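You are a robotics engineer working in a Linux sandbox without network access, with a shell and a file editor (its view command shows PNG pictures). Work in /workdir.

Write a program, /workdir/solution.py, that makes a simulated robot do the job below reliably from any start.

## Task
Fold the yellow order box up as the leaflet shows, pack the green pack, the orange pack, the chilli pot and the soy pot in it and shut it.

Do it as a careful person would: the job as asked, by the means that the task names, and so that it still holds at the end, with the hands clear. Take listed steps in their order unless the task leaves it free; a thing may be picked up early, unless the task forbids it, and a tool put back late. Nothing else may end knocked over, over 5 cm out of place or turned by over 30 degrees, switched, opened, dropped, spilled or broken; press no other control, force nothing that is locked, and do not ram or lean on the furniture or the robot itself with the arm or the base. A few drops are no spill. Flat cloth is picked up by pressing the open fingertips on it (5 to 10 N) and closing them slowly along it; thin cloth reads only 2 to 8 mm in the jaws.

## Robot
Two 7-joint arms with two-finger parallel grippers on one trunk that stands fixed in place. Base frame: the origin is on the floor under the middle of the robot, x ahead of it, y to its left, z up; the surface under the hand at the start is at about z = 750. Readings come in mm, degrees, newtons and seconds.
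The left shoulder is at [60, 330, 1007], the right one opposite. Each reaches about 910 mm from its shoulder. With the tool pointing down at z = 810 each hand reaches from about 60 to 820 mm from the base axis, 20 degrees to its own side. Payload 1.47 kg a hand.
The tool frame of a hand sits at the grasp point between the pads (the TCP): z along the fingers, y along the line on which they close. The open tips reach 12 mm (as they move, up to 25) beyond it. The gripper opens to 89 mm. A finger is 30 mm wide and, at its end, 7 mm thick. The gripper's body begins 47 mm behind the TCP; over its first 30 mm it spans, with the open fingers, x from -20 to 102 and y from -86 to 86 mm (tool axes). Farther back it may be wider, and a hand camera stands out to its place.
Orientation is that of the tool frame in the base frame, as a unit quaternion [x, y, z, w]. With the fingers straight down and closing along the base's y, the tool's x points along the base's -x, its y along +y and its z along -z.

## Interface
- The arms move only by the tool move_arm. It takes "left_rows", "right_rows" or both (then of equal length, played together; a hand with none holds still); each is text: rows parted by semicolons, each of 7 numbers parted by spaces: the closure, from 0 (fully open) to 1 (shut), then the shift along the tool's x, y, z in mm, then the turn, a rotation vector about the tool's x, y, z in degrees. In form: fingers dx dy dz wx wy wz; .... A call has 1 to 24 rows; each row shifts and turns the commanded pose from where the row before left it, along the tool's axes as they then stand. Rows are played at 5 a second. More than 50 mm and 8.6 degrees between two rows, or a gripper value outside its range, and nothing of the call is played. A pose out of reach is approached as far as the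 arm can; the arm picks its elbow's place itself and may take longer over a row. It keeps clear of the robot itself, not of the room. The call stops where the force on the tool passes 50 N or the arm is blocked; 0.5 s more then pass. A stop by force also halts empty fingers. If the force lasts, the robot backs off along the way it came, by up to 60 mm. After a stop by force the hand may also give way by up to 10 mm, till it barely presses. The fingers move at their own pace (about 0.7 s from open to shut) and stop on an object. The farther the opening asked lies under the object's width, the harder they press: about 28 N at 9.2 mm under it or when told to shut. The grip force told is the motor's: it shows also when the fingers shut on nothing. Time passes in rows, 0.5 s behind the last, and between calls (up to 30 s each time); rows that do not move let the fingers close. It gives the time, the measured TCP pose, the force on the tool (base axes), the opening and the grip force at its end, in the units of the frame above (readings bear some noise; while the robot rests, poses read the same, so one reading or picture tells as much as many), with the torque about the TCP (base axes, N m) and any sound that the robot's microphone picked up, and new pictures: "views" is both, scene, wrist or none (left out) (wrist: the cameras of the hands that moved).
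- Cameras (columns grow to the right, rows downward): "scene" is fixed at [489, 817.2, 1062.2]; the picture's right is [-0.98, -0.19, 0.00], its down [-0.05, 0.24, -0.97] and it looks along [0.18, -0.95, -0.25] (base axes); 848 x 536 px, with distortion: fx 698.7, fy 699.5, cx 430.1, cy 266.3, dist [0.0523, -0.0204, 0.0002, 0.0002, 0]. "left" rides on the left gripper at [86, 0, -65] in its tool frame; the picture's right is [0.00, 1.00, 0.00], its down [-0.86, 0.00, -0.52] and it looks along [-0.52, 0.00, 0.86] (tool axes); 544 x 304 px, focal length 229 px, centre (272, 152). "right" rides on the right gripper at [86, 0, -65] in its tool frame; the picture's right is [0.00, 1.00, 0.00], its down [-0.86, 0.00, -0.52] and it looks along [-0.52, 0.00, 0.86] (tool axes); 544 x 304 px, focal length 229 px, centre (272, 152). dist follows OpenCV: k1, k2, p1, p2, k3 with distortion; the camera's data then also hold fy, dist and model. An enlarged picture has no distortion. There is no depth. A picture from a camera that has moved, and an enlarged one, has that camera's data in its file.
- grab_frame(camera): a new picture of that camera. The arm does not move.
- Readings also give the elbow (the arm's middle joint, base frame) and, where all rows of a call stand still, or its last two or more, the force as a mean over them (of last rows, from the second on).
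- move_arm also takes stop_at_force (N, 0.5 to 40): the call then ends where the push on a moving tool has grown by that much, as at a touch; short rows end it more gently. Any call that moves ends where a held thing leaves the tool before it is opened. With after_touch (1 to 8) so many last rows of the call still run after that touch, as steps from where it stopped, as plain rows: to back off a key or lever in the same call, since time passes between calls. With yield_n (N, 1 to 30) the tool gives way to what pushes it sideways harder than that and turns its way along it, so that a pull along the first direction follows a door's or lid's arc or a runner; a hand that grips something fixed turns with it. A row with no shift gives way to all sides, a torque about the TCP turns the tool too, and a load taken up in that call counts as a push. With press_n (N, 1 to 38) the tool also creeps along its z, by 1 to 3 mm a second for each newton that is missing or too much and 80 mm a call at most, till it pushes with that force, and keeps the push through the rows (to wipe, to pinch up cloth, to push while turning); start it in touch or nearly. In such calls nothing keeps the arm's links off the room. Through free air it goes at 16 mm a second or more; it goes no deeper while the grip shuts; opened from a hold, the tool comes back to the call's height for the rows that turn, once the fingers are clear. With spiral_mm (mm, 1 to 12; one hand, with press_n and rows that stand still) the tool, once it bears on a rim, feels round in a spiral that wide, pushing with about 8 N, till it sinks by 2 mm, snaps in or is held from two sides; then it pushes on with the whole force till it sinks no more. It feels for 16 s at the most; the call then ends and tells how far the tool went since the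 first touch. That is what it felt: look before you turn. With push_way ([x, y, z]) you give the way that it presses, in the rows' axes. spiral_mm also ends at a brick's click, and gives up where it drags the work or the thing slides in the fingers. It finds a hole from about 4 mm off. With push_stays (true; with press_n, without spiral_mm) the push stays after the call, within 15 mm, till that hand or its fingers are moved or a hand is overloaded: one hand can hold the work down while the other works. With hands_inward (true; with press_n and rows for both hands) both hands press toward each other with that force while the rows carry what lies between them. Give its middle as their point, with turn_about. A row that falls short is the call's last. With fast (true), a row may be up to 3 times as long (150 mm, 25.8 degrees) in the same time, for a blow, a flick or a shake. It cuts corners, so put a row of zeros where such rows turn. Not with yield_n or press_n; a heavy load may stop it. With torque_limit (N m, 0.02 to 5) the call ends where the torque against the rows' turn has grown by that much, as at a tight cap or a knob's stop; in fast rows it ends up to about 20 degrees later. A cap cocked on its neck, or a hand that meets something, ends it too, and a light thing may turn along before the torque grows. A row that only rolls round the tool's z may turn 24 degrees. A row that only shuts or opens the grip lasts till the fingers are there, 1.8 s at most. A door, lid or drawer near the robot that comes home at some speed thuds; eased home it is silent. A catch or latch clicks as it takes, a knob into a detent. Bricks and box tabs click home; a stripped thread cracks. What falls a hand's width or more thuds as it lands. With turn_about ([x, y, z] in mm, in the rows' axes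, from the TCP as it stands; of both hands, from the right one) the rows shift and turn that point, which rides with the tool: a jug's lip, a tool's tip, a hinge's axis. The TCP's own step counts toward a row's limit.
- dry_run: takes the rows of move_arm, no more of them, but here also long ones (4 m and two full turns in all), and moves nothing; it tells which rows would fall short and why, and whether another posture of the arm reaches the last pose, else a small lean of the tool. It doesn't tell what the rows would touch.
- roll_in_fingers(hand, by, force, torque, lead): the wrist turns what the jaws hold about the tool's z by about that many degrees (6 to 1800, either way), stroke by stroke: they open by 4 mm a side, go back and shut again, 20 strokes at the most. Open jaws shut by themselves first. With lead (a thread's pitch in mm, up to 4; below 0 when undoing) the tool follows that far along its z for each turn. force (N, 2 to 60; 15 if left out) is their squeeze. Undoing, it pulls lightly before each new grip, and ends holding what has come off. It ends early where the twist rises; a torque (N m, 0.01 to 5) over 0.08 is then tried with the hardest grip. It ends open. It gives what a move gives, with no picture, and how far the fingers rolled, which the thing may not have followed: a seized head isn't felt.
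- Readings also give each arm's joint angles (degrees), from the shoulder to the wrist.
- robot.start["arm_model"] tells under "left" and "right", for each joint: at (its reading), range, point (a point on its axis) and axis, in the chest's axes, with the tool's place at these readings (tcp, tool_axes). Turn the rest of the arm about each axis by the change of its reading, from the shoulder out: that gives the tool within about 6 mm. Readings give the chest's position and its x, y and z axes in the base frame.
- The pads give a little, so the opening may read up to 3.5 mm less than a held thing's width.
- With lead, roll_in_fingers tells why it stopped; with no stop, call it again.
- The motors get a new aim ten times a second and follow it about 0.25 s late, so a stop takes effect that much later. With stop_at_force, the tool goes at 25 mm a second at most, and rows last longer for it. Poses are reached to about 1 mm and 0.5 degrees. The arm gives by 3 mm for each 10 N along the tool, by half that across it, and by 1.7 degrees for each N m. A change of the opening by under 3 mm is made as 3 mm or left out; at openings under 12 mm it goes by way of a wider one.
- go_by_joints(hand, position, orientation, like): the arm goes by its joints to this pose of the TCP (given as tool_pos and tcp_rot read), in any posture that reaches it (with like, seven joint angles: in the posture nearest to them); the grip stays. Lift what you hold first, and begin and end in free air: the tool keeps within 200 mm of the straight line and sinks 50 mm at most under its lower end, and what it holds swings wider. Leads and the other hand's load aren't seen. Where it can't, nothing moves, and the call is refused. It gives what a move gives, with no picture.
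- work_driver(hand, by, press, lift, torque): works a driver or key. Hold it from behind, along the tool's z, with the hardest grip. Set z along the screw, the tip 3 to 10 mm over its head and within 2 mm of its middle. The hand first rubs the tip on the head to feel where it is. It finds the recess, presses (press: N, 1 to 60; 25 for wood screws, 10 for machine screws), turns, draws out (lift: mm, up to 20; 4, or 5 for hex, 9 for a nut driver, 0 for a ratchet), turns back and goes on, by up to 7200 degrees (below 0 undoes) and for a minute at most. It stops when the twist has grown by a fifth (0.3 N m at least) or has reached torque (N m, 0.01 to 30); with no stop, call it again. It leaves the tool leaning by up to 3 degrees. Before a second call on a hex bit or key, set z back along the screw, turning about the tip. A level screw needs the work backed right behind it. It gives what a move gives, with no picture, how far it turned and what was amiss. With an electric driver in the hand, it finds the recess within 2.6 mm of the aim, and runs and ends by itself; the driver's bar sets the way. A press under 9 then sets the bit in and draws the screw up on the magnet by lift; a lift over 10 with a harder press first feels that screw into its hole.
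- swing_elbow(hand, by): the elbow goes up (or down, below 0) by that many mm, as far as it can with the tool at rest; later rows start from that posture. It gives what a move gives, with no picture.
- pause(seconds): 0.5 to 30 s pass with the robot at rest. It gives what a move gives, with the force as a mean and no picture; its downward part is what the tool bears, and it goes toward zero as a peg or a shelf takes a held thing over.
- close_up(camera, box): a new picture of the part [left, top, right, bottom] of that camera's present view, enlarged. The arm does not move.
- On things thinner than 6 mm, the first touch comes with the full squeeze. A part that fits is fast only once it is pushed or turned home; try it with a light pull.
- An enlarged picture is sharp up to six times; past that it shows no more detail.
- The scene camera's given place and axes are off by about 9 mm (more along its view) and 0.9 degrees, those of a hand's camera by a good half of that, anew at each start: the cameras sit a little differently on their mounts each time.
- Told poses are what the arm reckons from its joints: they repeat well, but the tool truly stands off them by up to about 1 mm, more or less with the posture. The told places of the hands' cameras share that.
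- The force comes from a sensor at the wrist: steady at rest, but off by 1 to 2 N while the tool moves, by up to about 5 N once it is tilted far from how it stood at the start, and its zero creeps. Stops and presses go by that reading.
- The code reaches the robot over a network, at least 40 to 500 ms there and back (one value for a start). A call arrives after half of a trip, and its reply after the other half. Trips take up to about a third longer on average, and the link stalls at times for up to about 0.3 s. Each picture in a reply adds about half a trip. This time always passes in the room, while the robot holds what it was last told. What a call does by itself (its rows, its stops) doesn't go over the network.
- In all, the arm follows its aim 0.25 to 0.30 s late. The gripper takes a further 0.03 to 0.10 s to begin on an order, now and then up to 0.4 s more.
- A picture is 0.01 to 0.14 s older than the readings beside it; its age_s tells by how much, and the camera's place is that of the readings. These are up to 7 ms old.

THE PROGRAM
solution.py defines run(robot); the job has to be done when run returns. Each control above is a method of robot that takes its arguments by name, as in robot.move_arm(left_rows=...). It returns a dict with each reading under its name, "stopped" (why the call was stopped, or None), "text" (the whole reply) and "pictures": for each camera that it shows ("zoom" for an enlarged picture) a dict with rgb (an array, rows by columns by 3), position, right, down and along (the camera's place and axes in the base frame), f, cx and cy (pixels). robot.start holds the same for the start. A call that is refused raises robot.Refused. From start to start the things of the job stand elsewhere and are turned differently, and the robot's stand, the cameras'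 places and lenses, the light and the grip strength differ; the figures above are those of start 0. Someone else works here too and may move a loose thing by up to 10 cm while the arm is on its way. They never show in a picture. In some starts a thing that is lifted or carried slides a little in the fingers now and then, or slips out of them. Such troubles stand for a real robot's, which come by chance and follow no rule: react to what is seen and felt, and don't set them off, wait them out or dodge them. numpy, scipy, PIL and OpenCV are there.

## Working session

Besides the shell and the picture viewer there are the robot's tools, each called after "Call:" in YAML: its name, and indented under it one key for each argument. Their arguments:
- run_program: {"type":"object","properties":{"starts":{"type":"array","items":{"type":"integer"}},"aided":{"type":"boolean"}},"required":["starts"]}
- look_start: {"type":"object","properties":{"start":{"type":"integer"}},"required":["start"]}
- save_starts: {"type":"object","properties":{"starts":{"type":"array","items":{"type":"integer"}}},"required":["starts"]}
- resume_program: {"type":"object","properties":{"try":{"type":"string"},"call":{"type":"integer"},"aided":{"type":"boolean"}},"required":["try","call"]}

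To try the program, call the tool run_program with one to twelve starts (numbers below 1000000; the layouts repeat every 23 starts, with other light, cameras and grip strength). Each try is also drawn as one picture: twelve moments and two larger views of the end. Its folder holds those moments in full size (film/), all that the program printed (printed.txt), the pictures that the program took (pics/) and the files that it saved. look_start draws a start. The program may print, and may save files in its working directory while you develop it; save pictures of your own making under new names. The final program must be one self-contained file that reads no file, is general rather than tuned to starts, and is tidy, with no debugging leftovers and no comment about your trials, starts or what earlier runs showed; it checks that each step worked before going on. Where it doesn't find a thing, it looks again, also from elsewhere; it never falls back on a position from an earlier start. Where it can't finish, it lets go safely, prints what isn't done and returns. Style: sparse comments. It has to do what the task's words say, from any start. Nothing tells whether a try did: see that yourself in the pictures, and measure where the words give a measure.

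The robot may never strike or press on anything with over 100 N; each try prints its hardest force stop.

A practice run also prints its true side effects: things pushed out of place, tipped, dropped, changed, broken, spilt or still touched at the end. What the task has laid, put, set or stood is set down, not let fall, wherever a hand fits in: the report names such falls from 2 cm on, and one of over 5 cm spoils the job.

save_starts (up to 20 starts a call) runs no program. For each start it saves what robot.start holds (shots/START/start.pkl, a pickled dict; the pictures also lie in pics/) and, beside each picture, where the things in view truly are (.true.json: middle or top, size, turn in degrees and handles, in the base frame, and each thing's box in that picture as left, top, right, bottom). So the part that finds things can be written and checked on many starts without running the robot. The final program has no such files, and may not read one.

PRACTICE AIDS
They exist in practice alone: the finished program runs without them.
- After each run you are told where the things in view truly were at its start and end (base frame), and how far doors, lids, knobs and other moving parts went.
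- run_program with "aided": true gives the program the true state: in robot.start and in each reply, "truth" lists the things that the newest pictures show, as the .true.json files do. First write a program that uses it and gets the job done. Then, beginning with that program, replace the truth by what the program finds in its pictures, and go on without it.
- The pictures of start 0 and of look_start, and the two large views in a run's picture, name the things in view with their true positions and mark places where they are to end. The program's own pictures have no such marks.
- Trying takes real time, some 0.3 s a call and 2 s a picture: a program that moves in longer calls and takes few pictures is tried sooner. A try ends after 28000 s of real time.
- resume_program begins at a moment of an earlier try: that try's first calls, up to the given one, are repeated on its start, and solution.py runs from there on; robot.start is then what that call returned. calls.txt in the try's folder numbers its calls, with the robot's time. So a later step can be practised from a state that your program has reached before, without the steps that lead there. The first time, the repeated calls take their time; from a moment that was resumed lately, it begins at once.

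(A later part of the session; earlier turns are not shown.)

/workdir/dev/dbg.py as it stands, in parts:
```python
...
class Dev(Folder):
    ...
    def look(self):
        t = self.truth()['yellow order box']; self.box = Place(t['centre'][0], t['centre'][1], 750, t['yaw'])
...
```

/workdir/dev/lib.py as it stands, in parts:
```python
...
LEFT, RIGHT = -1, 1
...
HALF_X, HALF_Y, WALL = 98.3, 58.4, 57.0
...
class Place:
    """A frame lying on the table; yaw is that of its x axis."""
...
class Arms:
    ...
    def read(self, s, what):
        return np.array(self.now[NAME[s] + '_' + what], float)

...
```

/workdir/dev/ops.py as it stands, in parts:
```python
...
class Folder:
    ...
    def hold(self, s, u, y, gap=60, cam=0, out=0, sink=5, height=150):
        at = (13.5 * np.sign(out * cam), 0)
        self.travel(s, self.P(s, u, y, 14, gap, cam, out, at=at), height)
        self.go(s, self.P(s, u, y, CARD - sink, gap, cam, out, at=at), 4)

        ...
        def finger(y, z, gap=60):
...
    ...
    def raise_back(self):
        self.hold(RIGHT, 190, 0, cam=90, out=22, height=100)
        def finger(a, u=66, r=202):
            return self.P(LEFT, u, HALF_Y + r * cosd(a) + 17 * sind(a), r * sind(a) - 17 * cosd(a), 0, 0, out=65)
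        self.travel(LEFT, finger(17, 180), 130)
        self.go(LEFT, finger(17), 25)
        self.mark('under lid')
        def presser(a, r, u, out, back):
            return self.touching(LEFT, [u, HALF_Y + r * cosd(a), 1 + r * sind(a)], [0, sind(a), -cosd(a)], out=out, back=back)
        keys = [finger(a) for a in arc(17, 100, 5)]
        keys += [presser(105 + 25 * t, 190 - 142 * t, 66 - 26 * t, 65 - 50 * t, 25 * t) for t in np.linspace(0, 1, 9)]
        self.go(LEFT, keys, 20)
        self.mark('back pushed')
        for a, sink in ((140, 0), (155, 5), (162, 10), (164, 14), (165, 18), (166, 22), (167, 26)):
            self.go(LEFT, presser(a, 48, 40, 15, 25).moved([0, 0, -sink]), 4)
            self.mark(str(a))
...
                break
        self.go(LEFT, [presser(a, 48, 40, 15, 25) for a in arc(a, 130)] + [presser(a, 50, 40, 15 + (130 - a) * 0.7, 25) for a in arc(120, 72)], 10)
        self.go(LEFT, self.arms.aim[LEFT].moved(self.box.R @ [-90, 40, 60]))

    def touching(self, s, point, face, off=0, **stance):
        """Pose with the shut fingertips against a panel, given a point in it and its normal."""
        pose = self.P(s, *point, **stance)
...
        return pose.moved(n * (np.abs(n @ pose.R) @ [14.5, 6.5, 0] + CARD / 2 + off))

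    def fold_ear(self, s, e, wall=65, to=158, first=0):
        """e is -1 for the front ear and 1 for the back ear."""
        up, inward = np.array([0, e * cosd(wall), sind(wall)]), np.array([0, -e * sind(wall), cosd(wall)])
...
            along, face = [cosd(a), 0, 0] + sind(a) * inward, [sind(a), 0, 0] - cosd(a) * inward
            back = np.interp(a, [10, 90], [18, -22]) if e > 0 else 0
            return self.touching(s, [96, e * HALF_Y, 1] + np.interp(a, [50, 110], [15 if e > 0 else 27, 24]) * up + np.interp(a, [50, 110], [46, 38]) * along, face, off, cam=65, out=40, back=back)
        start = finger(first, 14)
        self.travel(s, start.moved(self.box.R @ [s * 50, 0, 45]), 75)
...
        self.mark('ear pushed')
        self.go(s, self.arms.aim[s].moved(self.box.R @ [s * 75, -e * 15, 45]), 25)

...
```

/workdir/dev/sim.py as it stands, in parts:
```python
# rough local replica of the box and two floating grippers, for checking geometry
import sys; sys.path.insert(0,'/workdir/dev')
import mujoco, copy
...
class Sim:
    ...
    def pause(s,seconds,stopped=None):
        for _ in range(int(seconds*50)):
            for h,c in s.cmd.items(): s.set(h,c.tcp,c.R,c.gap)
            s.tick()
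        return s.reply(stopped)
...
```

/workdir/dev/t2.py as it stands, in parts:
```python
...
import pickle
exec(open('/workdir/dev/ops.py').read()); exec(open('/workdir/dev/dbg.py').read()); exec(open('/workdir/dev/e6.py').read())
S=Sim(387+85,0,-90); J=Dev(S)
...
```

```bash
cd /workdir && ./lg | tail -n +6 | sed 's/ t [0-9]*$//; s/tilt 0//' | cut -c1-170
```

```text
55 155: back=148 Rbe=-11 Lbe=-11 | box [ 0 -3  0] 0  lF[-1  2 12] rF[ 1 -3 13] | err [9 5] J -26,73,39 75,56,50
57 162: back=154 Rbe=-25 Lbe=-25 | box [ 0 -3  0] 0  lF[-4  0 21] rF[ 1 -3 13] | err [12  5] J -27,73,39 75,56,50
59 164: back=156 Lbe=-36 Rbe=-36 | box [ 0 -3  0] 0  lF[-4 -1 24] rF[ 1 -3 13] | err [14  5] J -27,72,39 75,56,50
61 165: back=160 Lbe=-49 Rbe=-49 lid=0 | box [ 0 -3  0] 0  lF[-5 -1 28] rF[ 1 -3 12] | err [17  5] J -28,71,39 75,56,50
63 166: back=166 Lbe=-72 Rbe=-72 lid=-4 | box [ 0 -3  0] 0  lF[-5 -3 31] rF[ 1 -2 12] | err [19  5] J -28,70,39 75,56,50
65 167: Lbe=-78 Rbe=-80 lid=-2 | box [ 0 -3  0] 0  lF[-8 -5 42] rF[ 1 -2 12] | err [23  5] J -28,70,39 75,56,50
68 back: Rbe=-39 Lbe=-39 lid=0 | box [-1 -7  0] 1  rF[ 0 -3 15] | err [1 5] J -11,85,14 75,56,50
73 ear pushed: Lbe=-4 Router=2 Lwing=-6 back=142 | box [15 -6  3] 3 tilt 2 lF[-12  -2   3] rF[ 6  0 11] | err [7 8] J -13,-11,72 76,55,50
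77 ear pushed: Router=0 Lbe=0 Lwing=1 | box [15 -9  0] 4  rF[ 3  0 10] | err [1 6] J -13,15,81 76,55,50
STOP 81 stopped in row 3 (right hand): the held thing left the tool; the commanded pose is now the measured one
83 swapped:  | box [15 -9  0] 4  lF[-2 -4 14] | err [4 0] J -15,28,105 66,57,58
86 ear pushed: Rbe=0 back=135 Lbe=-5 Rwing=-100 | box [  9 -32   0] -3  lF[-5 -1 11] rF[ 2 -1  2] | err [5 1] J -16,26,105 116,40,-5
90 ear pushed: front=51 back=97 | box [ 10 -32   0] -3  lF[-4  0 10] | err [5 0] J -16,26,105 85,46,20
92 ears: Rwing=-49 | box [ 10 -32   0] -3  lF[-5 -1 10] | err [5 1] J -16,26,105 63,45,27
STOP 96 stopped in row 3 (left hand): the held thing left the tool; the commanded pose is now the measured one
98 gripped: front=65 | box [-1  0  0] 0  rF[ 1 -1  3] | err [1 1] J -8,34,102 28,-50,69
103 under: Linner=-2 front=50 Louter=-2 Router=2 Rtop=3 Rinner=3 back=90 | box [ 0 -2 37] 0 tilt 17 | err [0 1] J -38,40,15 21,-46,70
105 lowered: Linner=9 front=65 Louter=24 Lbe=-9 Rtop=1 | box [1 1 0] 0  | err [1 1] J -38,40,16 28,-50,69
107 up: Linner=6 Ltop=7 Louter=85 Lbe=-18 | box [1 1 0] 0  | err [0 1] J -62,29,71 28,-51,69
110 90: Ltop=75 Linner=12 Louter=92 front=88 Lfe=-26 Lbe=-13 | box [1 0 0] 0  rF[0 0 2] | err [1 2] J -25,11,53 48,-4,71
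112 150: Louter=89 Lfe=-30 back=77 | box [1 0 0] 0  rF[ 3 -1  4] | err [1 2] J -13,2,46 47,-4,71
114 pinched:  | box [-1  0  1] 0  lF[ 3 -1  1] rF[-3  0  1] | err [4 2] J -13,0,45 47,-4,70
117 z: Louter=87 front=85 Lfe=-25 | box [ 5 14  0] -3  lF[  0 -20  41] rF[-2 12 -4] | err [18  9] J -8,-26,54 48,-7,71
120 latched: Ltop=160 Louter=84 front=88 Lfe=-27 Lbe=-10 | box [0 0 1] 0  lF[-2  1  1] rF[ 2 -1  4] | err [3 1] J -14,1,46 47,-4,70
122 front free: Lfe=-14 front=66 | box [2 0 1] 0 tilt 1 lF[-1  0  4] | err [4 1] J -14,1,46 43,13,78
22.3
STOP 125 stopped in row 3 (right hand): the arm was blocked; the commanded pose is now the measured one
126 the right hand was stopped: stopped in row 3 (right hand): the arm was blocked; the commanded pose is now the measured one: Louter=73 Lbe=-8 Rinner=6 Rtop=8 | box [-3
```

```bash
cd /workdir
python3 - <<'EOF'
s=open('dev/ops.py').read()
s=s.replace("((140, 0), (155, 5), (162, 10), (164, 14), (165, 18), (166, 22), (167, 26))","((140, 0), (155, 5), (162, 10), (164, 14))")
a=s.index("            back = np.interp(a, [10, 90]"); b=s.index("        start = finger(first")
s=s[:a]+'''            back = np.interp(a, [10, 90], [15, -22]) if e > 0 else 0
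            h = np.interp(a, [30, 100], [17 if e > 0 else 27, 24])
            cam = np.interp(a, [60, 130], [120, 70]) if e > 0 else 65
            return self.touching(s, [96, e * HALF_Y, 1] + h * up + 38 * along, face, off, cam=cam, out=40, back=back)
'''+s[b:]
open('dev/ops.py','w').write(s)
EOF
cat > dev/t4.py <<'EOF'
import sys; sys.path.insert(0,'/workdir/dev')
from sim import *
exec(open('/workdir/dev/ops.py').read()); exec(open('/workdir/dev/dbg.py').read())
for hi,lo,dx,dy in ((155,-40,0,0),(155,-40,3,3),(155,-40,-3,-3),(162,-60,0,0),(168,-75,0,0)):
    S=Sim(387+85,0,-90); J=Dev(S)
    for k,h,l in (('front',124,0),('back',hi,0),(('back ear',-1),0,lo)):
        i=S.keys.index(k); S.hi[i]=h; S.lo[i]=l; S.d.qpos[S.qa[i]]=np.radians(.55*(h+l)-3*np.sign(h+l))
    S.pause(1); J.look(); J.box=Place(J.box.origin[0]+dx,J.box.origin[1]+dy,750,-90)
    J.hold(RIGHT,190,0,cam=90,out=22); Dev.ang={}
    J.fold_ear(LEFT,1,79,first=-35)
EOF
python3 dev/t4.py | cut -c1-220
```

```text
ear pushed: front=65 back=62 Lbe=157 | box [ 2 -7  0] 2 tilt 0 lF[-2 -1  1] rF[ 2  0 15] | R tip/Rinner 9, L tip/Lbe 5, L body/Lwing 4
ear pushed: front=65 back=63 Lbe=154 | box [ 4 -8  0] 1 tilt 0 lF[-2 -1  1] rF[ 2  0 15] | R tip/Rinner 8, L tip/Lbe 5
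ear pushed: front=65 back=59 Lbe=157 | box [ 1 -6  1] 2 tilt 1 lF[-2 -1  0] rF[ 2  1 14] | R tip/Rinner 10, L tip/Lbe 6, L body/Lwing 5
ear pushed: front=65 back=62 Lbe=155 | box [ 2 -6  1] 2 tilt 0 lF[-2 -1  0] rF[ 3  0 15] | R tip/Rinner 9, L tip/Lbe 6, Rfe/Router 5, L body/Lwing 6
ear pushed: front=65 back=64 Lbe=155 | box [ 2 -5  2] 2 tilt 1 lF[-2 -1  0] rF[ 3  1 15] | R tip/Rinner 9, L tip/Lbe 6, L body/Lwing 4
```

```bash
cd /workdir && ls && cat dev/lib.py
```

```text
dev
from
lg
log.txt
mk
pics
runs
shots
solution.py
start0
tmp
import re

import numpy as np
import cv2
from scipy.optimize import least_squares
from scipy.spatial.transform import Rotation as Rot

LEFT, RIGHT = -1, 1
NAME = {LEFT: 'left', RIGHT: 'right'}
FULL = 88.8


class Failed(Exception):
    pass


def turn(v):
    return Rot.from_rotvec(v, degrees=True).as_matrix()


def turn_of(R):
    return Rot.from_matrix(R).as_rotvec(degrees=True)


def sind(a):
    return np.sin(np.radians(a))


def cosd(a):
    return np.cos(np.radians(a))


def wrap(a):
    return (a + 180) % 360 - 180


# ---------------------------------------------------------------- the blank
# Box frame: origin on the table under the middle of the floor, x to the right, y toward the lid.

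CARD = 2.0
HALF_X, HALF_Y, WALL = 98.3, 58.4, 57.0


def blank_panels():
    """name: (parent, point on the crease, axis of the crease, outline as it lies flat)"""
    def both(half):
        return half + [(-x, y) for x, y in reversed(half)]
    corner = [(62 + 24 * cosd(a), 258.5 + 24 * sind(a)) for a in (0, 22.5, 45, 67.5, 90)]
    panels = {
        'floor': (None, (0, 0), (1, 0), both([(98.3, -58.4), (98.3, 58.4)])),
        'front': ('floor', (0, -58.4), (-1, 0), both([(96.8, -115.4), (96.8, -58.4)])),
        'back': ('floor', (0, 58.4), (1, 0), both([(96.0, 58.4), (96.0, 115.2)])),
        'lid': ('back', (0, 115.2), (1, 0), both([(90.5, 115.2), (90.5, 230.3)])),
        'tuck': ('lid', (0, 230.3), (1, 0), both([(86, 230.3)] + corner)),
    }
    ear = [(96, 60.6), (147, 60.6), (151.3, 64.5), (151.3, 98.5), (126, 112), (96, 114)]
    wing = [(90, 117.5), (97, 118.7), (105, 122), (114, 129), (126, 145), (139.3, 167.5), (139.3, 208.5), (90, 226)]
    for s in (LEFT, RIGHT):
        for name, parent, x, shape in (
                ('front ear', 'front', 96, [(x, -y) for x, y in reversed(ear)]),
                ('back ear', 'back', 96, ear),
                ('wing', 'lid', 90, wing),
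                ('outer', 'floor', 98.3, [(98.3, -60), (155.3, -60), (155.3, 60), (98.3, 60)]),
                ('top', ('outer', s), 155.3, [(155.3, -57), (160, -57), (160, 57), (155.3, 57)]),
                ('inner', ('top', s), 160, [(160, -56.5), (217, -53.5), (217, 53.5), (160, 56.5)])):
            outline = [(s * u, y) for u, y in shape]
            panels[name, s] = (parent, (s * x, 0), (0, -s), outline[::s])
    return panels


PANELS = blank_panels()


# ---------------------------------------------------------------- the arms

def reach(gap):
    """How far the fingertips stand beyond the TCP at this opening."""
    return np.sqrt(55 ** 2 - (gap / 2 - 8) ** 2) - 29.7


class Pose:
    """Opening, point midway between the fingertips, and tool axes."""

    def __init__(self, gap, tip, R):
        self.gap, self.tip, self.R = gap, np.array(tip, float), R

    @property
    def tcp(self):
        return self.tip - self.R[:, 2] * reach(self.gap)

    def moved(self, by=(0, 0, 0), gap=None):
        return Pose(self.gap if gap is None else gap, self.tip + by, self.R)

    def toward(self, other, t):
        return Pose(self.gap + t * (other.gap - self.gap), self.tip + t * (other.tip - self.tip),
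                    self.R @ turn(t * turn_of(self.R.T @ other.R)))


class Place:
    """A frame lying on the table; yaw is that of its x axis."""

    def __init__(self, x, y, z, yaw):
        self.origin, self.yaw, self.R = np.array([x, y, z], float), yaw, turn([0, 0, yaw])

    def world(self, p):
        return np.asarray(p, float) @ self.R.T + self.origin

    def local(self, p):
        return (np.asarray(p, float) - self.origin) @ self.R

    def pose(self, s, u, y, z, gap=0, cam=0, out=0, back=0, at=(0, 0)):
        """Hand pose for side s, with u = s * x. The camera points cam degrees outward from +y; the hand leans
        outward and toward +y. The point placed is `at`: (toward the camera, outward at cam = 0) from the tips' middle."""
        x = np.array([s * sind(cam), cosd(cam), 0])
        down = np.array([0, 0, -1.0])
        R = self.R @ turn([-back, s * out, 0]) @ np.column_stack([x, np.cross(down, x), down])
        return Pose(gap, self.world([s * u, y, z]) - R @ [at[0], s * at[1], 0], R)


FORWARD = np.diag([1.0, -1.0, -1.0])


def lean_and_heading(R):
    """Splits tool axes into a lean from the vertical (rotation vector) and the camera's heading."""
    axis = np.cross([0, 0, -1], R[:, 2])
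    size = np.linalg.norm(axis)
    lean = axis / max(size, 1e-9) * np.degrees(np.arctan2(size, -R[2, 2]))
    x = turn(-lean) @ R[:, 0]
    return lean, np.degrees(np.arctan2(x[1], x[0]))


def bearing(s, pose):
    """Heading from the shoulder to the wrist."""
    x, y, _ = pose.tcp - 247 * pose.R[:, 2]
    return np.degrees(np.arctan2(y + 330 * s, x - 60))


def arm_frames(s, q):
    """Frames of the seven joints and of the TCP at joint readings q."""
    a = np.radians(q) * [s, 1, s, 1, s, 1, s]
    a[3] = np.pi - a[3]
    T = np.eye(4)
    T[:3, 3] = 60, -330 * s, 740
    frames = []
    for t, ca, sa, r, d in zip(a, (1, 0, 0, 0, 0, 0, 0), (0, -1, 1, 1, 1, 1, -1), (0, 0, 0, 52.5, 77.5, 0, 76),
                               (267, 0, 293, 0, 342.5, 0, 97)):
        c, n = np.cos(t), np.sin(t)
        T = T @ np.array([[c, -n, 0, r], [n * ca, c * ca, -sa, -sa * d], [n * sa, c * sa, ca, ca * d], [0, 0, 0, 1]])
        frames.append(T)
    tool = T.copy()
    tool[:3, 3] += 150 * T[:3, 2]
    return frames + [tool]


class Arms:
    def __init__(self, robot):
        self.robot, self.now = robot, dict(robot.start)
        self.aim = {s: self.measured(s) for s in NAME}

    def read(self, s, what):
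        return np.array(self.now[NAME[s] + '_' + what], float)

    def measured(self, s, gap=None):
        gap = min(float(self.read(s, 'opening')), FULL) if gap is None else gap
        R = Rot.from_quat(self.read(s, 'tcp_rot')).as_matrix()
        return Pose(gap, self.read(s, 'tool_pos') + R[:, 2] * reach(gap), R)

    def rows(self, s, poses):
        last, rows = self.aim[s], []
        for p in poses:
            row = [np.clip(1 - p.gap / FULL, 0, 1), *last.R.T @ (p.tcp - last.tcp), *turn_of(last.R.T @ p.R)]
            rows.append(' '.join('%.4f' % v for v in row))
            last = p
        return '; '.join(rows)

    def sample(self, s, keys, step):
        """Row poses along straight legs through the key poses."""
        last, poses = self.aim[s], []
        for key in keys:
            spin = np.linalg.norm(turn_of(last.R.T @ key.R)) / 8.3
            n = max(np.linalg.norm(key.tcp - last.tcp) / step, spin, abs(key.gap - last.gap) / max(step, 10))
            n = max(1, int(np.ceil(n - 1e-6)))
            poses += [last.toward(key, k / n) for k in range(1, n + 1)]
            last = key
        return poses

    def swing(self, s, a, b):
        """Key poses from a to b. The hand comes upright on the way, which keeps the wrist clear of its
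        stretched posture, and rolls the way round that its last joint allows."""
        (lean_a, head_a), (lean_b, head_b) = lean_and_heading(a.R), lean_and_heading(b.R)
        q = self.read(s, 'joint angles')
        near = bearing(s, a) - s * (q[6] + q[4] * cosd(q[5] / 2))
        head_a = near + wrap(head_a - near)
        head_b = bearing(s, b) + wrap(head_b - bearing(s, b))
        direct = np.linalg.norm(lean_b - lean_a) < 25 and abs(head_b - head_a) < 45
        keys = []
        for t in np.arange(1, 10) / 9:
            lean = lean_a + t * (lean_b - lean_a) if direct else max(0, 1 - 3 * t) * lean_a + max(0, 3 * t - 2) * lean_b
            head = head_a + (head_b - head_a) * np.clip(1.8 * t - 0.4, 0, 1)
            keys.append(Pose(a.gap + t * (b.gap - a.gap), a.tip + t * (b.tip - a.tip), turn(lean) @ turn([0, 0, head]) @ FORWARD))
        return keys

    def move(self, ways, step=40, carrying=False, **options):
        """Takes each hand in `ways` through its key poses; returns why it stopped early, or None."""
        plans = {s: self.sample(s, keys if isinstance(keys, list) else [keys], step) for s, keys in ways.items()}
        n = max(map(len, plans.values()))
        plans = {s: p + p[-1:] * (n - len(p)) for s, p in plans.items()}
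        while any(plans.values()):
            part = {s: p[:24] for s, p in plans.items()}
            reply = self.robot.move_arm(**{NAME[s] + '_rows': self.rows(s, p) for s, p in part.items()}, **options)
            self.now.update(reply)
            stop = reply['stopped']
            if not stop:
                self.aim.update({s: p[-1] for s, p in part.items()})
                plans = {s: p[24:] for s, p in plans.items()}
                continue
            row = re.search(r'row (\d+)', stop)
            row = min(int(row.group(1)) if row else 24, min(map(len, part.values()))) - 1
            idle = {s: [p] for s, p in self.aim.items() if s not in part}
            self.aim = {s: self.measured(s, part[s][row].gap if s in part else p.gap) for s, p in self.aim.items()}
            # Card that comes away from a pushing finger is also reported as a lost load.
            if carrying or 'left the tool' not in stop:
                return stop
            return self.move({**idle, **{s: p[row:] for s, p in plans.items()}}, max(step, 45), **options)
        return None
```

```bash
cd /workdir && cat dev/ops.py && cat dev/dbg.py && cat dev/e6.py && cat dev/e5.py && cat mk lg from
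```

```text
# ---------------------------------------------------------------- the job

def arc(a0, a1, step=8):
    return np.linspace(a0, a1, int(np.ceil(abs(a1 - a0) / step)) + 1)


class Folder:
    def __init__(self, robot):
        self.arms = Arms(robot)
        self.box = None

    def P(self, *a, **k):
        return self.box.pose(*a, **k)

    def go(self, s, keys, step=40):
        stop = self.arms.move({s: keys}, step)
        if stop:
            raise Failed('the %s hand was stopped: %s' % (NAME[s], stop))

    def travel(self, s, goal, height=150):
        here = self.arms.aim[s]
        z = max(self.box.origin[2] + height, here.tip[2], goal.tip[2])
        up = here.moved([0, 0, z - here.tip[2]])
        self.go(s, [up] + self.arms.swing(s, up, goal.moved([0, 0, z - goal.tip[2]])) + [goal])

    def rest(self, s):
        self.travel(s, self.P(s, 230, -20, 170, 0, 45))

    def hold(self, s, u, y, gap=60, cam=0, out=0, sink=5, height=150):
        at = (13.5 * np.sign(out * cam), 0)
        self.travel(s, self.P(s, u, y, 14, gap, cam, out, at=at), height)
        self.go(s, self.P(s, u, y, CARD - sink, gap, cam, out, at=at), 4)

    def let_go(self, s, by=20):
        self.go(s, self.arms.aim[s].moved([0, 0, by]), 8)

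    def drag(self, s, grip, goal, cam=0):
        self.hold(s, s * grip[0], grip[1], cam=cam, sink=3.5)
        self.go(s, goal.pose(s, s * grip[0], grip[1], CARD - 3.5, 60, cam), 10)
        self.let_go(s)

    def scoop_front(self):
        """Puts the left hand's lower finger under the front wall's edge."""
        def finger(y, z, gap=60):
            return self.P(LEFT, 60, y, z, gap, -90, back=-40, at=(0, -gap / 2))
        self.travel(LEFT, finger(-135, 18), 120)
        self.go(LEFT, finger(-100, -24), 12)
        return finger

    def start_back_crease(self):
        self.hold(RIGHT, 40, 88)
        finger = self.scoop_front()
        def carry(a, off=0):
            return finger(HALF_Y - (174 + off) * cosd(a) + 22 * sind(40), (174 + off) * sind(a) - 22 * cosd(40))
        self.go(LEFT, [carry(a) for a in arc(0, 62, 3)], 12)
        self.mark('lifted')
        self.go(LEFT, [carry(48, 5), carry(36, 15), carry(28, 50)], 15)
        self.go(LEFT, self.arms.aim[LEFT].moved(self.box.R @ [-60, 0, 40]))
        self.let_go(RIGHT, 60)
        self.mark('let go')
        self.travel(RIGHT, self.P(RIGHT, 30, 32, 50, 60), 60)
        self.go(RIGHT, [self.P(RIGHT, 30, 32, 26, 60), self.P(RIGHT, 30, 25, CARD - 1, 60)], 6)
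        self.let_go(RIGHT)

    def raise_front(self):
        self.hold(RIGHT, 60, 25, height=30)
        finger = self.scoop_front()
        keys = [finger(-HALF_Y - 57 * cosd(a) + 20 * sind(40), 57 * sind(a) - 20 * cosd(40)) for a in arc(0, 48)]
        keys += [finger(-HALF_Y - 41 * cosd(a) - 2 * sind(a), 1 + 41 * sind(a) - 2 * cosd(a), 40) for a in arc(60, 141)]
        self.go(LEFT, keys + keys[-1:], 8)
        self.mark('front pushed')
        self.go(LEFT, [finger(-58, 48, 40), finger(-95, 75, 40)], 10)
        self.let_go(RIGHT)

    def raise_back(self):
        self.hold(RIGHT, 190, 0, cam=90, out=22, height=100)
        def finger(a, u=66, r=202):
            return self.P(LEFT, u, HALF_Y + r * cosd(a) + 17 * sind(a), r * sind(a) - 17 * cosd(a), 0, 0, out=65)
        self.travel(LEFT, finger(17, 180), 130)
        self.go(LEFT, finger(17), 25)
        self.mark('under lid')
        def presser(a, r, u, out, back):
            return self.touching(LEFT, [u, HALF_Y + r * cosd(a), 1 + r * sind(a)], [0, sind(a), -cosd(a)], out=out, back=back)
        keys = [finger(a) for a in arc(17, 100, 5)]
        keys += [presser(105 + 25 * t, 190 - 142 * t, 66 - 26 * t, 65 - 50 * t, 25 * t) for t in np.linspace(0, 1, 9)]
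        self.go(LEFT, keys, 20)
        self.mark('back pushed')
        for a, sink in ((140, 0), (155, 5), (162, 10), (164, 14)):
            self.go(LEFT, presser(a, 48, 40, 15, 25).moved([0, 0, -sink]), 4)
            self.mark(str(a))
            if np.linalg.norm(self.arms.read(LEFT, 'force')) > 32:
                break
        self.go(LEFT, [presser(a, 48, 40, 15, 25) for a in arc(a, 130)] + [presser(a, 50, 40, 15 + (130 - a) * 0.7, 25) for a in arc(120, 72)], 10)
        self.go(LEFT, self.arms.aim[LEFT].moved(self.box.R @ [-90, 40, 60]))

    def touching(self, s, point, face, off=0, **stance):
        """Pose with the shut fingertips against a panel, given a point in it and its normal."""
        pose = self.P(s, *point, **stance)
        n = self.box.R @ np.multiply(face, [s, 1, 1])
        return pose.moved(n * (np.abs(n @ pose.R) @ [14.5, 6.5, 0] + CARD / 2 + off))

    def fold_ear(self, s, e, wall=65, to=158, first=0):
        """e is -1 for the front ear and 1 for the back ear."""
        up, inward = np.array([0, e * cosd(wall), sind(wall)]), np.array([0, -e * sind(wall), cosd(wall)])
        def finger(a, off=0):
            along, face = [cosd(a), 0, 0] + sind(a) * inward, [sind(a), 0, 0] - cosd(a) * inward
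            back = np.interp(a, [10, 90], [15, -22]) if e > 0 else 0
            h = np.interp(a, [30, 100], [17 if e > 0 else 27, 24])
            cam = np.interp(a, [60, 130], [120, 70]) if e > 0 else 65
            return self.touching(s, [96, e * HALF_Y, 1] + h * up + 38 * along, face, off, cam=cam, out=40, back=back)
        start = finger(first, 14)
        self.travel(s, start.moved(self.box.R @ [s * 50, 0, 45]), 75)
        self.go(s, [start] + [finger(a) for a in arc(first, to, 12)], 14)
        self.mark('ear pushed')
        self.go(s, self.arms.aim[s].moved(self.box.R @ [s * 75, -e * 15, 45]), 25)

    def grip_front(self, s, wall=65):
        def hand(h, gap):
            pose = self.P(s, 45, -HALF_Y, 1 + h, gap, 90, out=38)
            return self.about(pose, [0, -HALF_Y, 1], [90 - wall, 0, 0])
        self.travel(s, hand(85, 36), 110)
        self.go(s, [hand(24, 36), hand(24, 0), hand(24, 0)], 15)

    def about(self, pose, point, by):
        """The pose turned about a point of the box, by a rotation vector in the box's axes."""
        R, point = turn(self.box.R @ by), self.box.world(point)
        return Pose(pose.gap, point + R @ (pose.tip - point), R @ pose.R)

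    def pusher(self, s, u, z, gap, out, y=10, back=-42):
        """Pose that puts the lowest corner of the finger nearer the box's middle at (u, y, z)."""
        return self.P(s, u, y, z, gap, 0, out, back, at=(-14, -gap / 2 - 3))

    def roll_wall(self, s, lower, upright=None):
        def lifter(a):
            t = (a - 30) / 60
            return self.pusher(s, HALF_X + 92 * cosd(a) + 12 * sind(a), 92 * sind(a) - 12 * cosd(a), 56 * t, 45 - 45 * t, -30, 0)
        self.travel(s, self.pusher(s, 240, 26, 0, 45, -30, 0), 110)
        self.go(s, self.pusher(s, 192, 26, 0, 45, -30, 0), 15)
        self.mark('under')
        self.arms.move({s: [self.arms.aim[s].toward(lifter(30), t) for t in np.linspace(0.125, 1, 8)], -s: lower}, 10)
        self.mark('lowered')
        self.go(s, [lifter(a) for a in arc(30, 90)] + [self.pusher(s, HALF_X + 10, 94, 56, 0, -20, -24)], 14)
        self.mark('up')
        if upright:
            self.go(-s, upright, 8)
        keys = [self.pusher(s, 96 - 40 * sind(a) + 7 * cosd(a), 57 + 40 * cosd(a) + 3 * sind(a), 56, 0, -20, -24) for a in arc(10, 90, 10)]
        self.go(s, keys, 6)
        self.mark('90')
        self.go(s, [self.pusher(s, u, z, gap, 0, -20, -24) for u, z, gap in ((54, 42, 52), (60, 26, 40), (76, 20, 21))], 5)
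        self.mark('150')
        def pinch(z, gap=0, y=-7.2, back=-24):
            return self.P(s, 96, y, z, gap, back=back)
        self.go(s, [pinch(25.7, 12), pinch(25.7), pinch(25.7), pinch(25.7)], 4)
        self.mark('pinched')
        if 'click' not in str(self.arms.now.get('heard')):
            self.go(s, [pinch(28, 14), pinch(30, 14, 25, -42), pinch(30, 0, 25, -42), pinch(30, 0, 25, -42), pinch(21, 0, 25, -42)], 5)
            for z in range(17, -4, -3):
                self.go(s, pinch(z, 0, 25, -42), 2)
                self.mark('z')
                if self.arms.read(s, 'force')[2] > 30:
                    break
            self.go(s, [pinch(20, 0, 25, -42), pinch(24, 24, 25, -42), pinch(28, 24)], 6)
        self.go(s, [pinch(28, 24), pinch(28, 24), pinch(28), pinch(28), pinch(28)], 10)
        self.mark('latched')


def short(k): return k.replace('yellow order box ', '').replace('left ', 'L').replace('right ', 'R').replace(' wall', '').replace(' flap', '').replace('lid wing', 'wing').replace('front ear', 'fe').replace('back ear', 'be').replace('wall ', '')
class Count:
    def __init__(s, r, n): s.r, s.n, s.start = r, n, r.start
    def __getattr__(s, k):
        f = getattr(s.r, k)
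        if k == 'Refused': return f
        def g(**a):
            r = f(**a); s.n += 1
            snd = [l for l in r.get('text', '').split('\n') if any(w in l.lower() for w in ('click', 'sound', 'thud', 'heard'))]
            if snd: print('SOUND', s.n, snd, [k for k in r if 'left' not in k and 'right' not in k] if not hasattr(Dev, 'k') else '', file=Dev.log, flush=True); Dev.k = 1
            if r.get('stopped'): print('STOP', s.n, r['stopped'][:110], file=Dev.log or sys.stdout, flush=True)
            return r
        return g
import sys, pickle, base64
STATE = None
class Dev(Folder):
    def __init__(self, robot):
        st = pickle.loads(base64.b64decode(STATE)) if STATE else None
        if type(robot).__name__ != 'Sim': robot = Count(robot, st['n'] if st else 0); self.say('from', st and st['n'])
        super().__init__(robot)
        if st:
            self.arms.aim = {h: Pose(*v) for h, v in st['aim'].items()}; self.box = Place(*st['box']); Dev.ang = st['ang']
    log = None; cams = ('left', 'right', 'scene'); ang = {}; shots = None
    def say(self, *a):
        if self.log is None: Dev.log = open('log.txt', 'w')
        print(*a, file=self.log, flush=True)
    def truth(self):
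        T = {}
        for cam in self.cams:
            r = self.arms.robot.grab_frame(camera=cam)
            for t in r['truth']: T[t['name']] = t
            if cam == 'scene': self.scene = r
        return T
    def look(self):
        t = self.truth()['yellow order box']; self.box = Place(t['centre'][0], t['centre'][1], 750, t['yaw'])
    def mark(self, tag):
        R = self.arms.robot; T = self.truth(); t = T.get('yellow order box')
        A = {short(k): round(v['now']) for k, v in T.items() if 'now' in v}
        ch = ' '.join(f'{k}={v}' for k, v in A.items() if abs(v - self.ang.get(k, 0)) > 1); Dev.ang = {**self.ang, **{k: v for k, v in A.items() if abs(v - self.ang.get(k, 0)) > 1}}
        s = f"{tag}: {ch} | " + (f"box {np.round(self.box.local(t['centre']) - [0, 0, 1]).astype(int)} {wrap(t['yaw'] - self.box.yaw):.0f} tilt {t['tilt']:.0f}" if t else '')
        for h in NAME:
            F = self.box.R.T @ self.arms.read(h, 'force')
            if np.linalg.norm(F) > 1.5: s += f" {NAME[h][0]}F{np.round(F).astype(int)}"
        if type(R).__name__ == 'Sim':
            T = {}
            for (a, b), v in R.touch.items():
                k = short(a).replace('tipa', 'tip').replace('tipb', 'tip').replace('thicka', 'tip').replace('thickb', 'tip') + '/' + short(b); T[k] = max(T.get(k, 0), v)
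            old = getattr(self, 'T', {}); self.T = T; R.touch = {}
            s += ' | ' + ', '.join(f'{k} {v:.0f}' for k, v in T.items() if v > 1.8 * old.get(k, 0) + .05 and (k[:2] in ('L ', 'R ') or v > 4))
            for h, Q in R.qs.items():
                if Q:
                    Q = np.array(Q); r = lambda i: f'{Q[:, i].min():.0f}..{Q[:, i].max():.0f}'
                    if Q[:, 5].min() < 22 or abs(Q[:, 4]).max() > 115 or abs(Q[:, 6]).max() > 135: s += f' [{NAME[h][0]} J5 {r(4)} J6 {r(5)} J7 {r(6)}]'
                R.qs[h] = []
            print(s)
            if self.shots is not None:
                im = R.render(self.box.world(self.eye), self.box.world(self.focus), self.zoom); cv2.putText(im, tag, (4, 14), 0, .5, (0, 0, 0)); self.shots.append(im)
        else:
            err = [np.linalg.norm(self.arms.measured(h, self.arms.aim[h].gap).tcp - self.arms.aim[h].tcp) for h in NAME]
            st = dict(n=R.n, aim={h: (p.gap, p.tip, p.R) for h, p in self.arms.aim.items()}, box=(*self.box.origin, self.box.yaw), ang=Dev.ang)
            open('states.txt', 'a').write(f"{R.n} {base64.b64encode(pickle.dumps(st)).decode()}\n")
            self.say(R.n, s, '| err', np.round(err).astype(int), 'J', *['%d,%d,%d' % tuple(self.arms.read(h, 'joint angles')[4:]) for h in NAME], 't', round(self.arms.now['clock']))
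    eye, focus, zoom = (-330, -420, 420), (0, 20, 60), 520


def walls(J):
    A = J.arms
    for e in (1, -1): J.fold_ear(LEFT, e, 86 if e > 0 else 62, first=-45 if e > 0 else 0)
    J.hold(LEFT, 190, 0, cam=90, out=22, height=80); J.let_go(RIGHT, 60); J.mark('swapped')
    for e in (1, -1): J.fold_ear(RIGHT, e, 86 if e > 0 else 62, first=-45 if e > 0 else 0)
    J.mark('ears'); J.look()
    J.grip_front(RIGHT); J.let_go(LEFT, 60); J.mark('gripped')
    g = A.aim[RIGHT]
    J.go(RIGHT, J.about(g, [217, 0, 0], [0, 9, 0]).moved([0, 0, 18]), 10)
    J.roll_wall(LEFT, [g], [J.about(g, [0, -HALF_Y, 1], [-23, 0, 0])])
    p = A.aim[RIGHT].moved(gap=30)
    J.go(RIGHT, [p, p, p.moved(-p.R[:, 2] * 70)], 20); J.mark('front free'); J.say(A.read(LEFT, 'finger_force'))
    g = A.aim[LEFT]
    J.go(LEFT, g.moved([0, 0, 70]), 15)
    J.roll_wall(RIGHT, [g])
    for s in NAME:
        p = A.aim[s].moved(gap=26); J.go(s, [p, p, p.moved([0, 0, 60])], 15)
    J.mark('folded')


def run(robot):
    J = Dev(robot); J.arms.robot.n = 38; J.look(); A = J.arms; Dev.cams = ('scene',)
    J.raise_back(); J.mark('back'); J.look()
    try: walls(J)
    except Failed as e: J.mark(str(e))


def run(robot):
    J = Dev(robot); J.look(); A = J.arms
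    J.rest(LEFT)
    J.drag(RIGHT, (0, 30), Place(387 + 85, -10, 750, -90)); J.look(); J.drag(RIGHT, (0, 30), Place(387 + 85, -10, 750, -90)); J.look(); J.mark('aligned'); J.say(J.box.origin, J.box.yaw)
    for op in (J.start_back_crease, J.raise_front, J.raise_back):
        op(); J.mark(op.__name__); J.look()
#!/bin/bash
cd /workdir; cat "$@" > solution.py; python3 -c "import ast;ast.parse(open('solution.py').read())"
#!/bin/bash
cd /workdir; for d in $(ls -d runs/* | tail -${1:-1}); do echo "== $d calls $(wc -l < $d/calls.txt)"; cat $d/log.txt; done
#!/bin/bash
# ./from RUNNUMBER CALL  -> dev/state.py
cd /workdir; d=$(ls -d runs/$1_*); echo "STATE = '$(grep "^$2 " $d/states.txt | tail -1 | cut -d' ' -f2)'" > dev/state.py; echo $d $(wc -c < dev/state.py)
```

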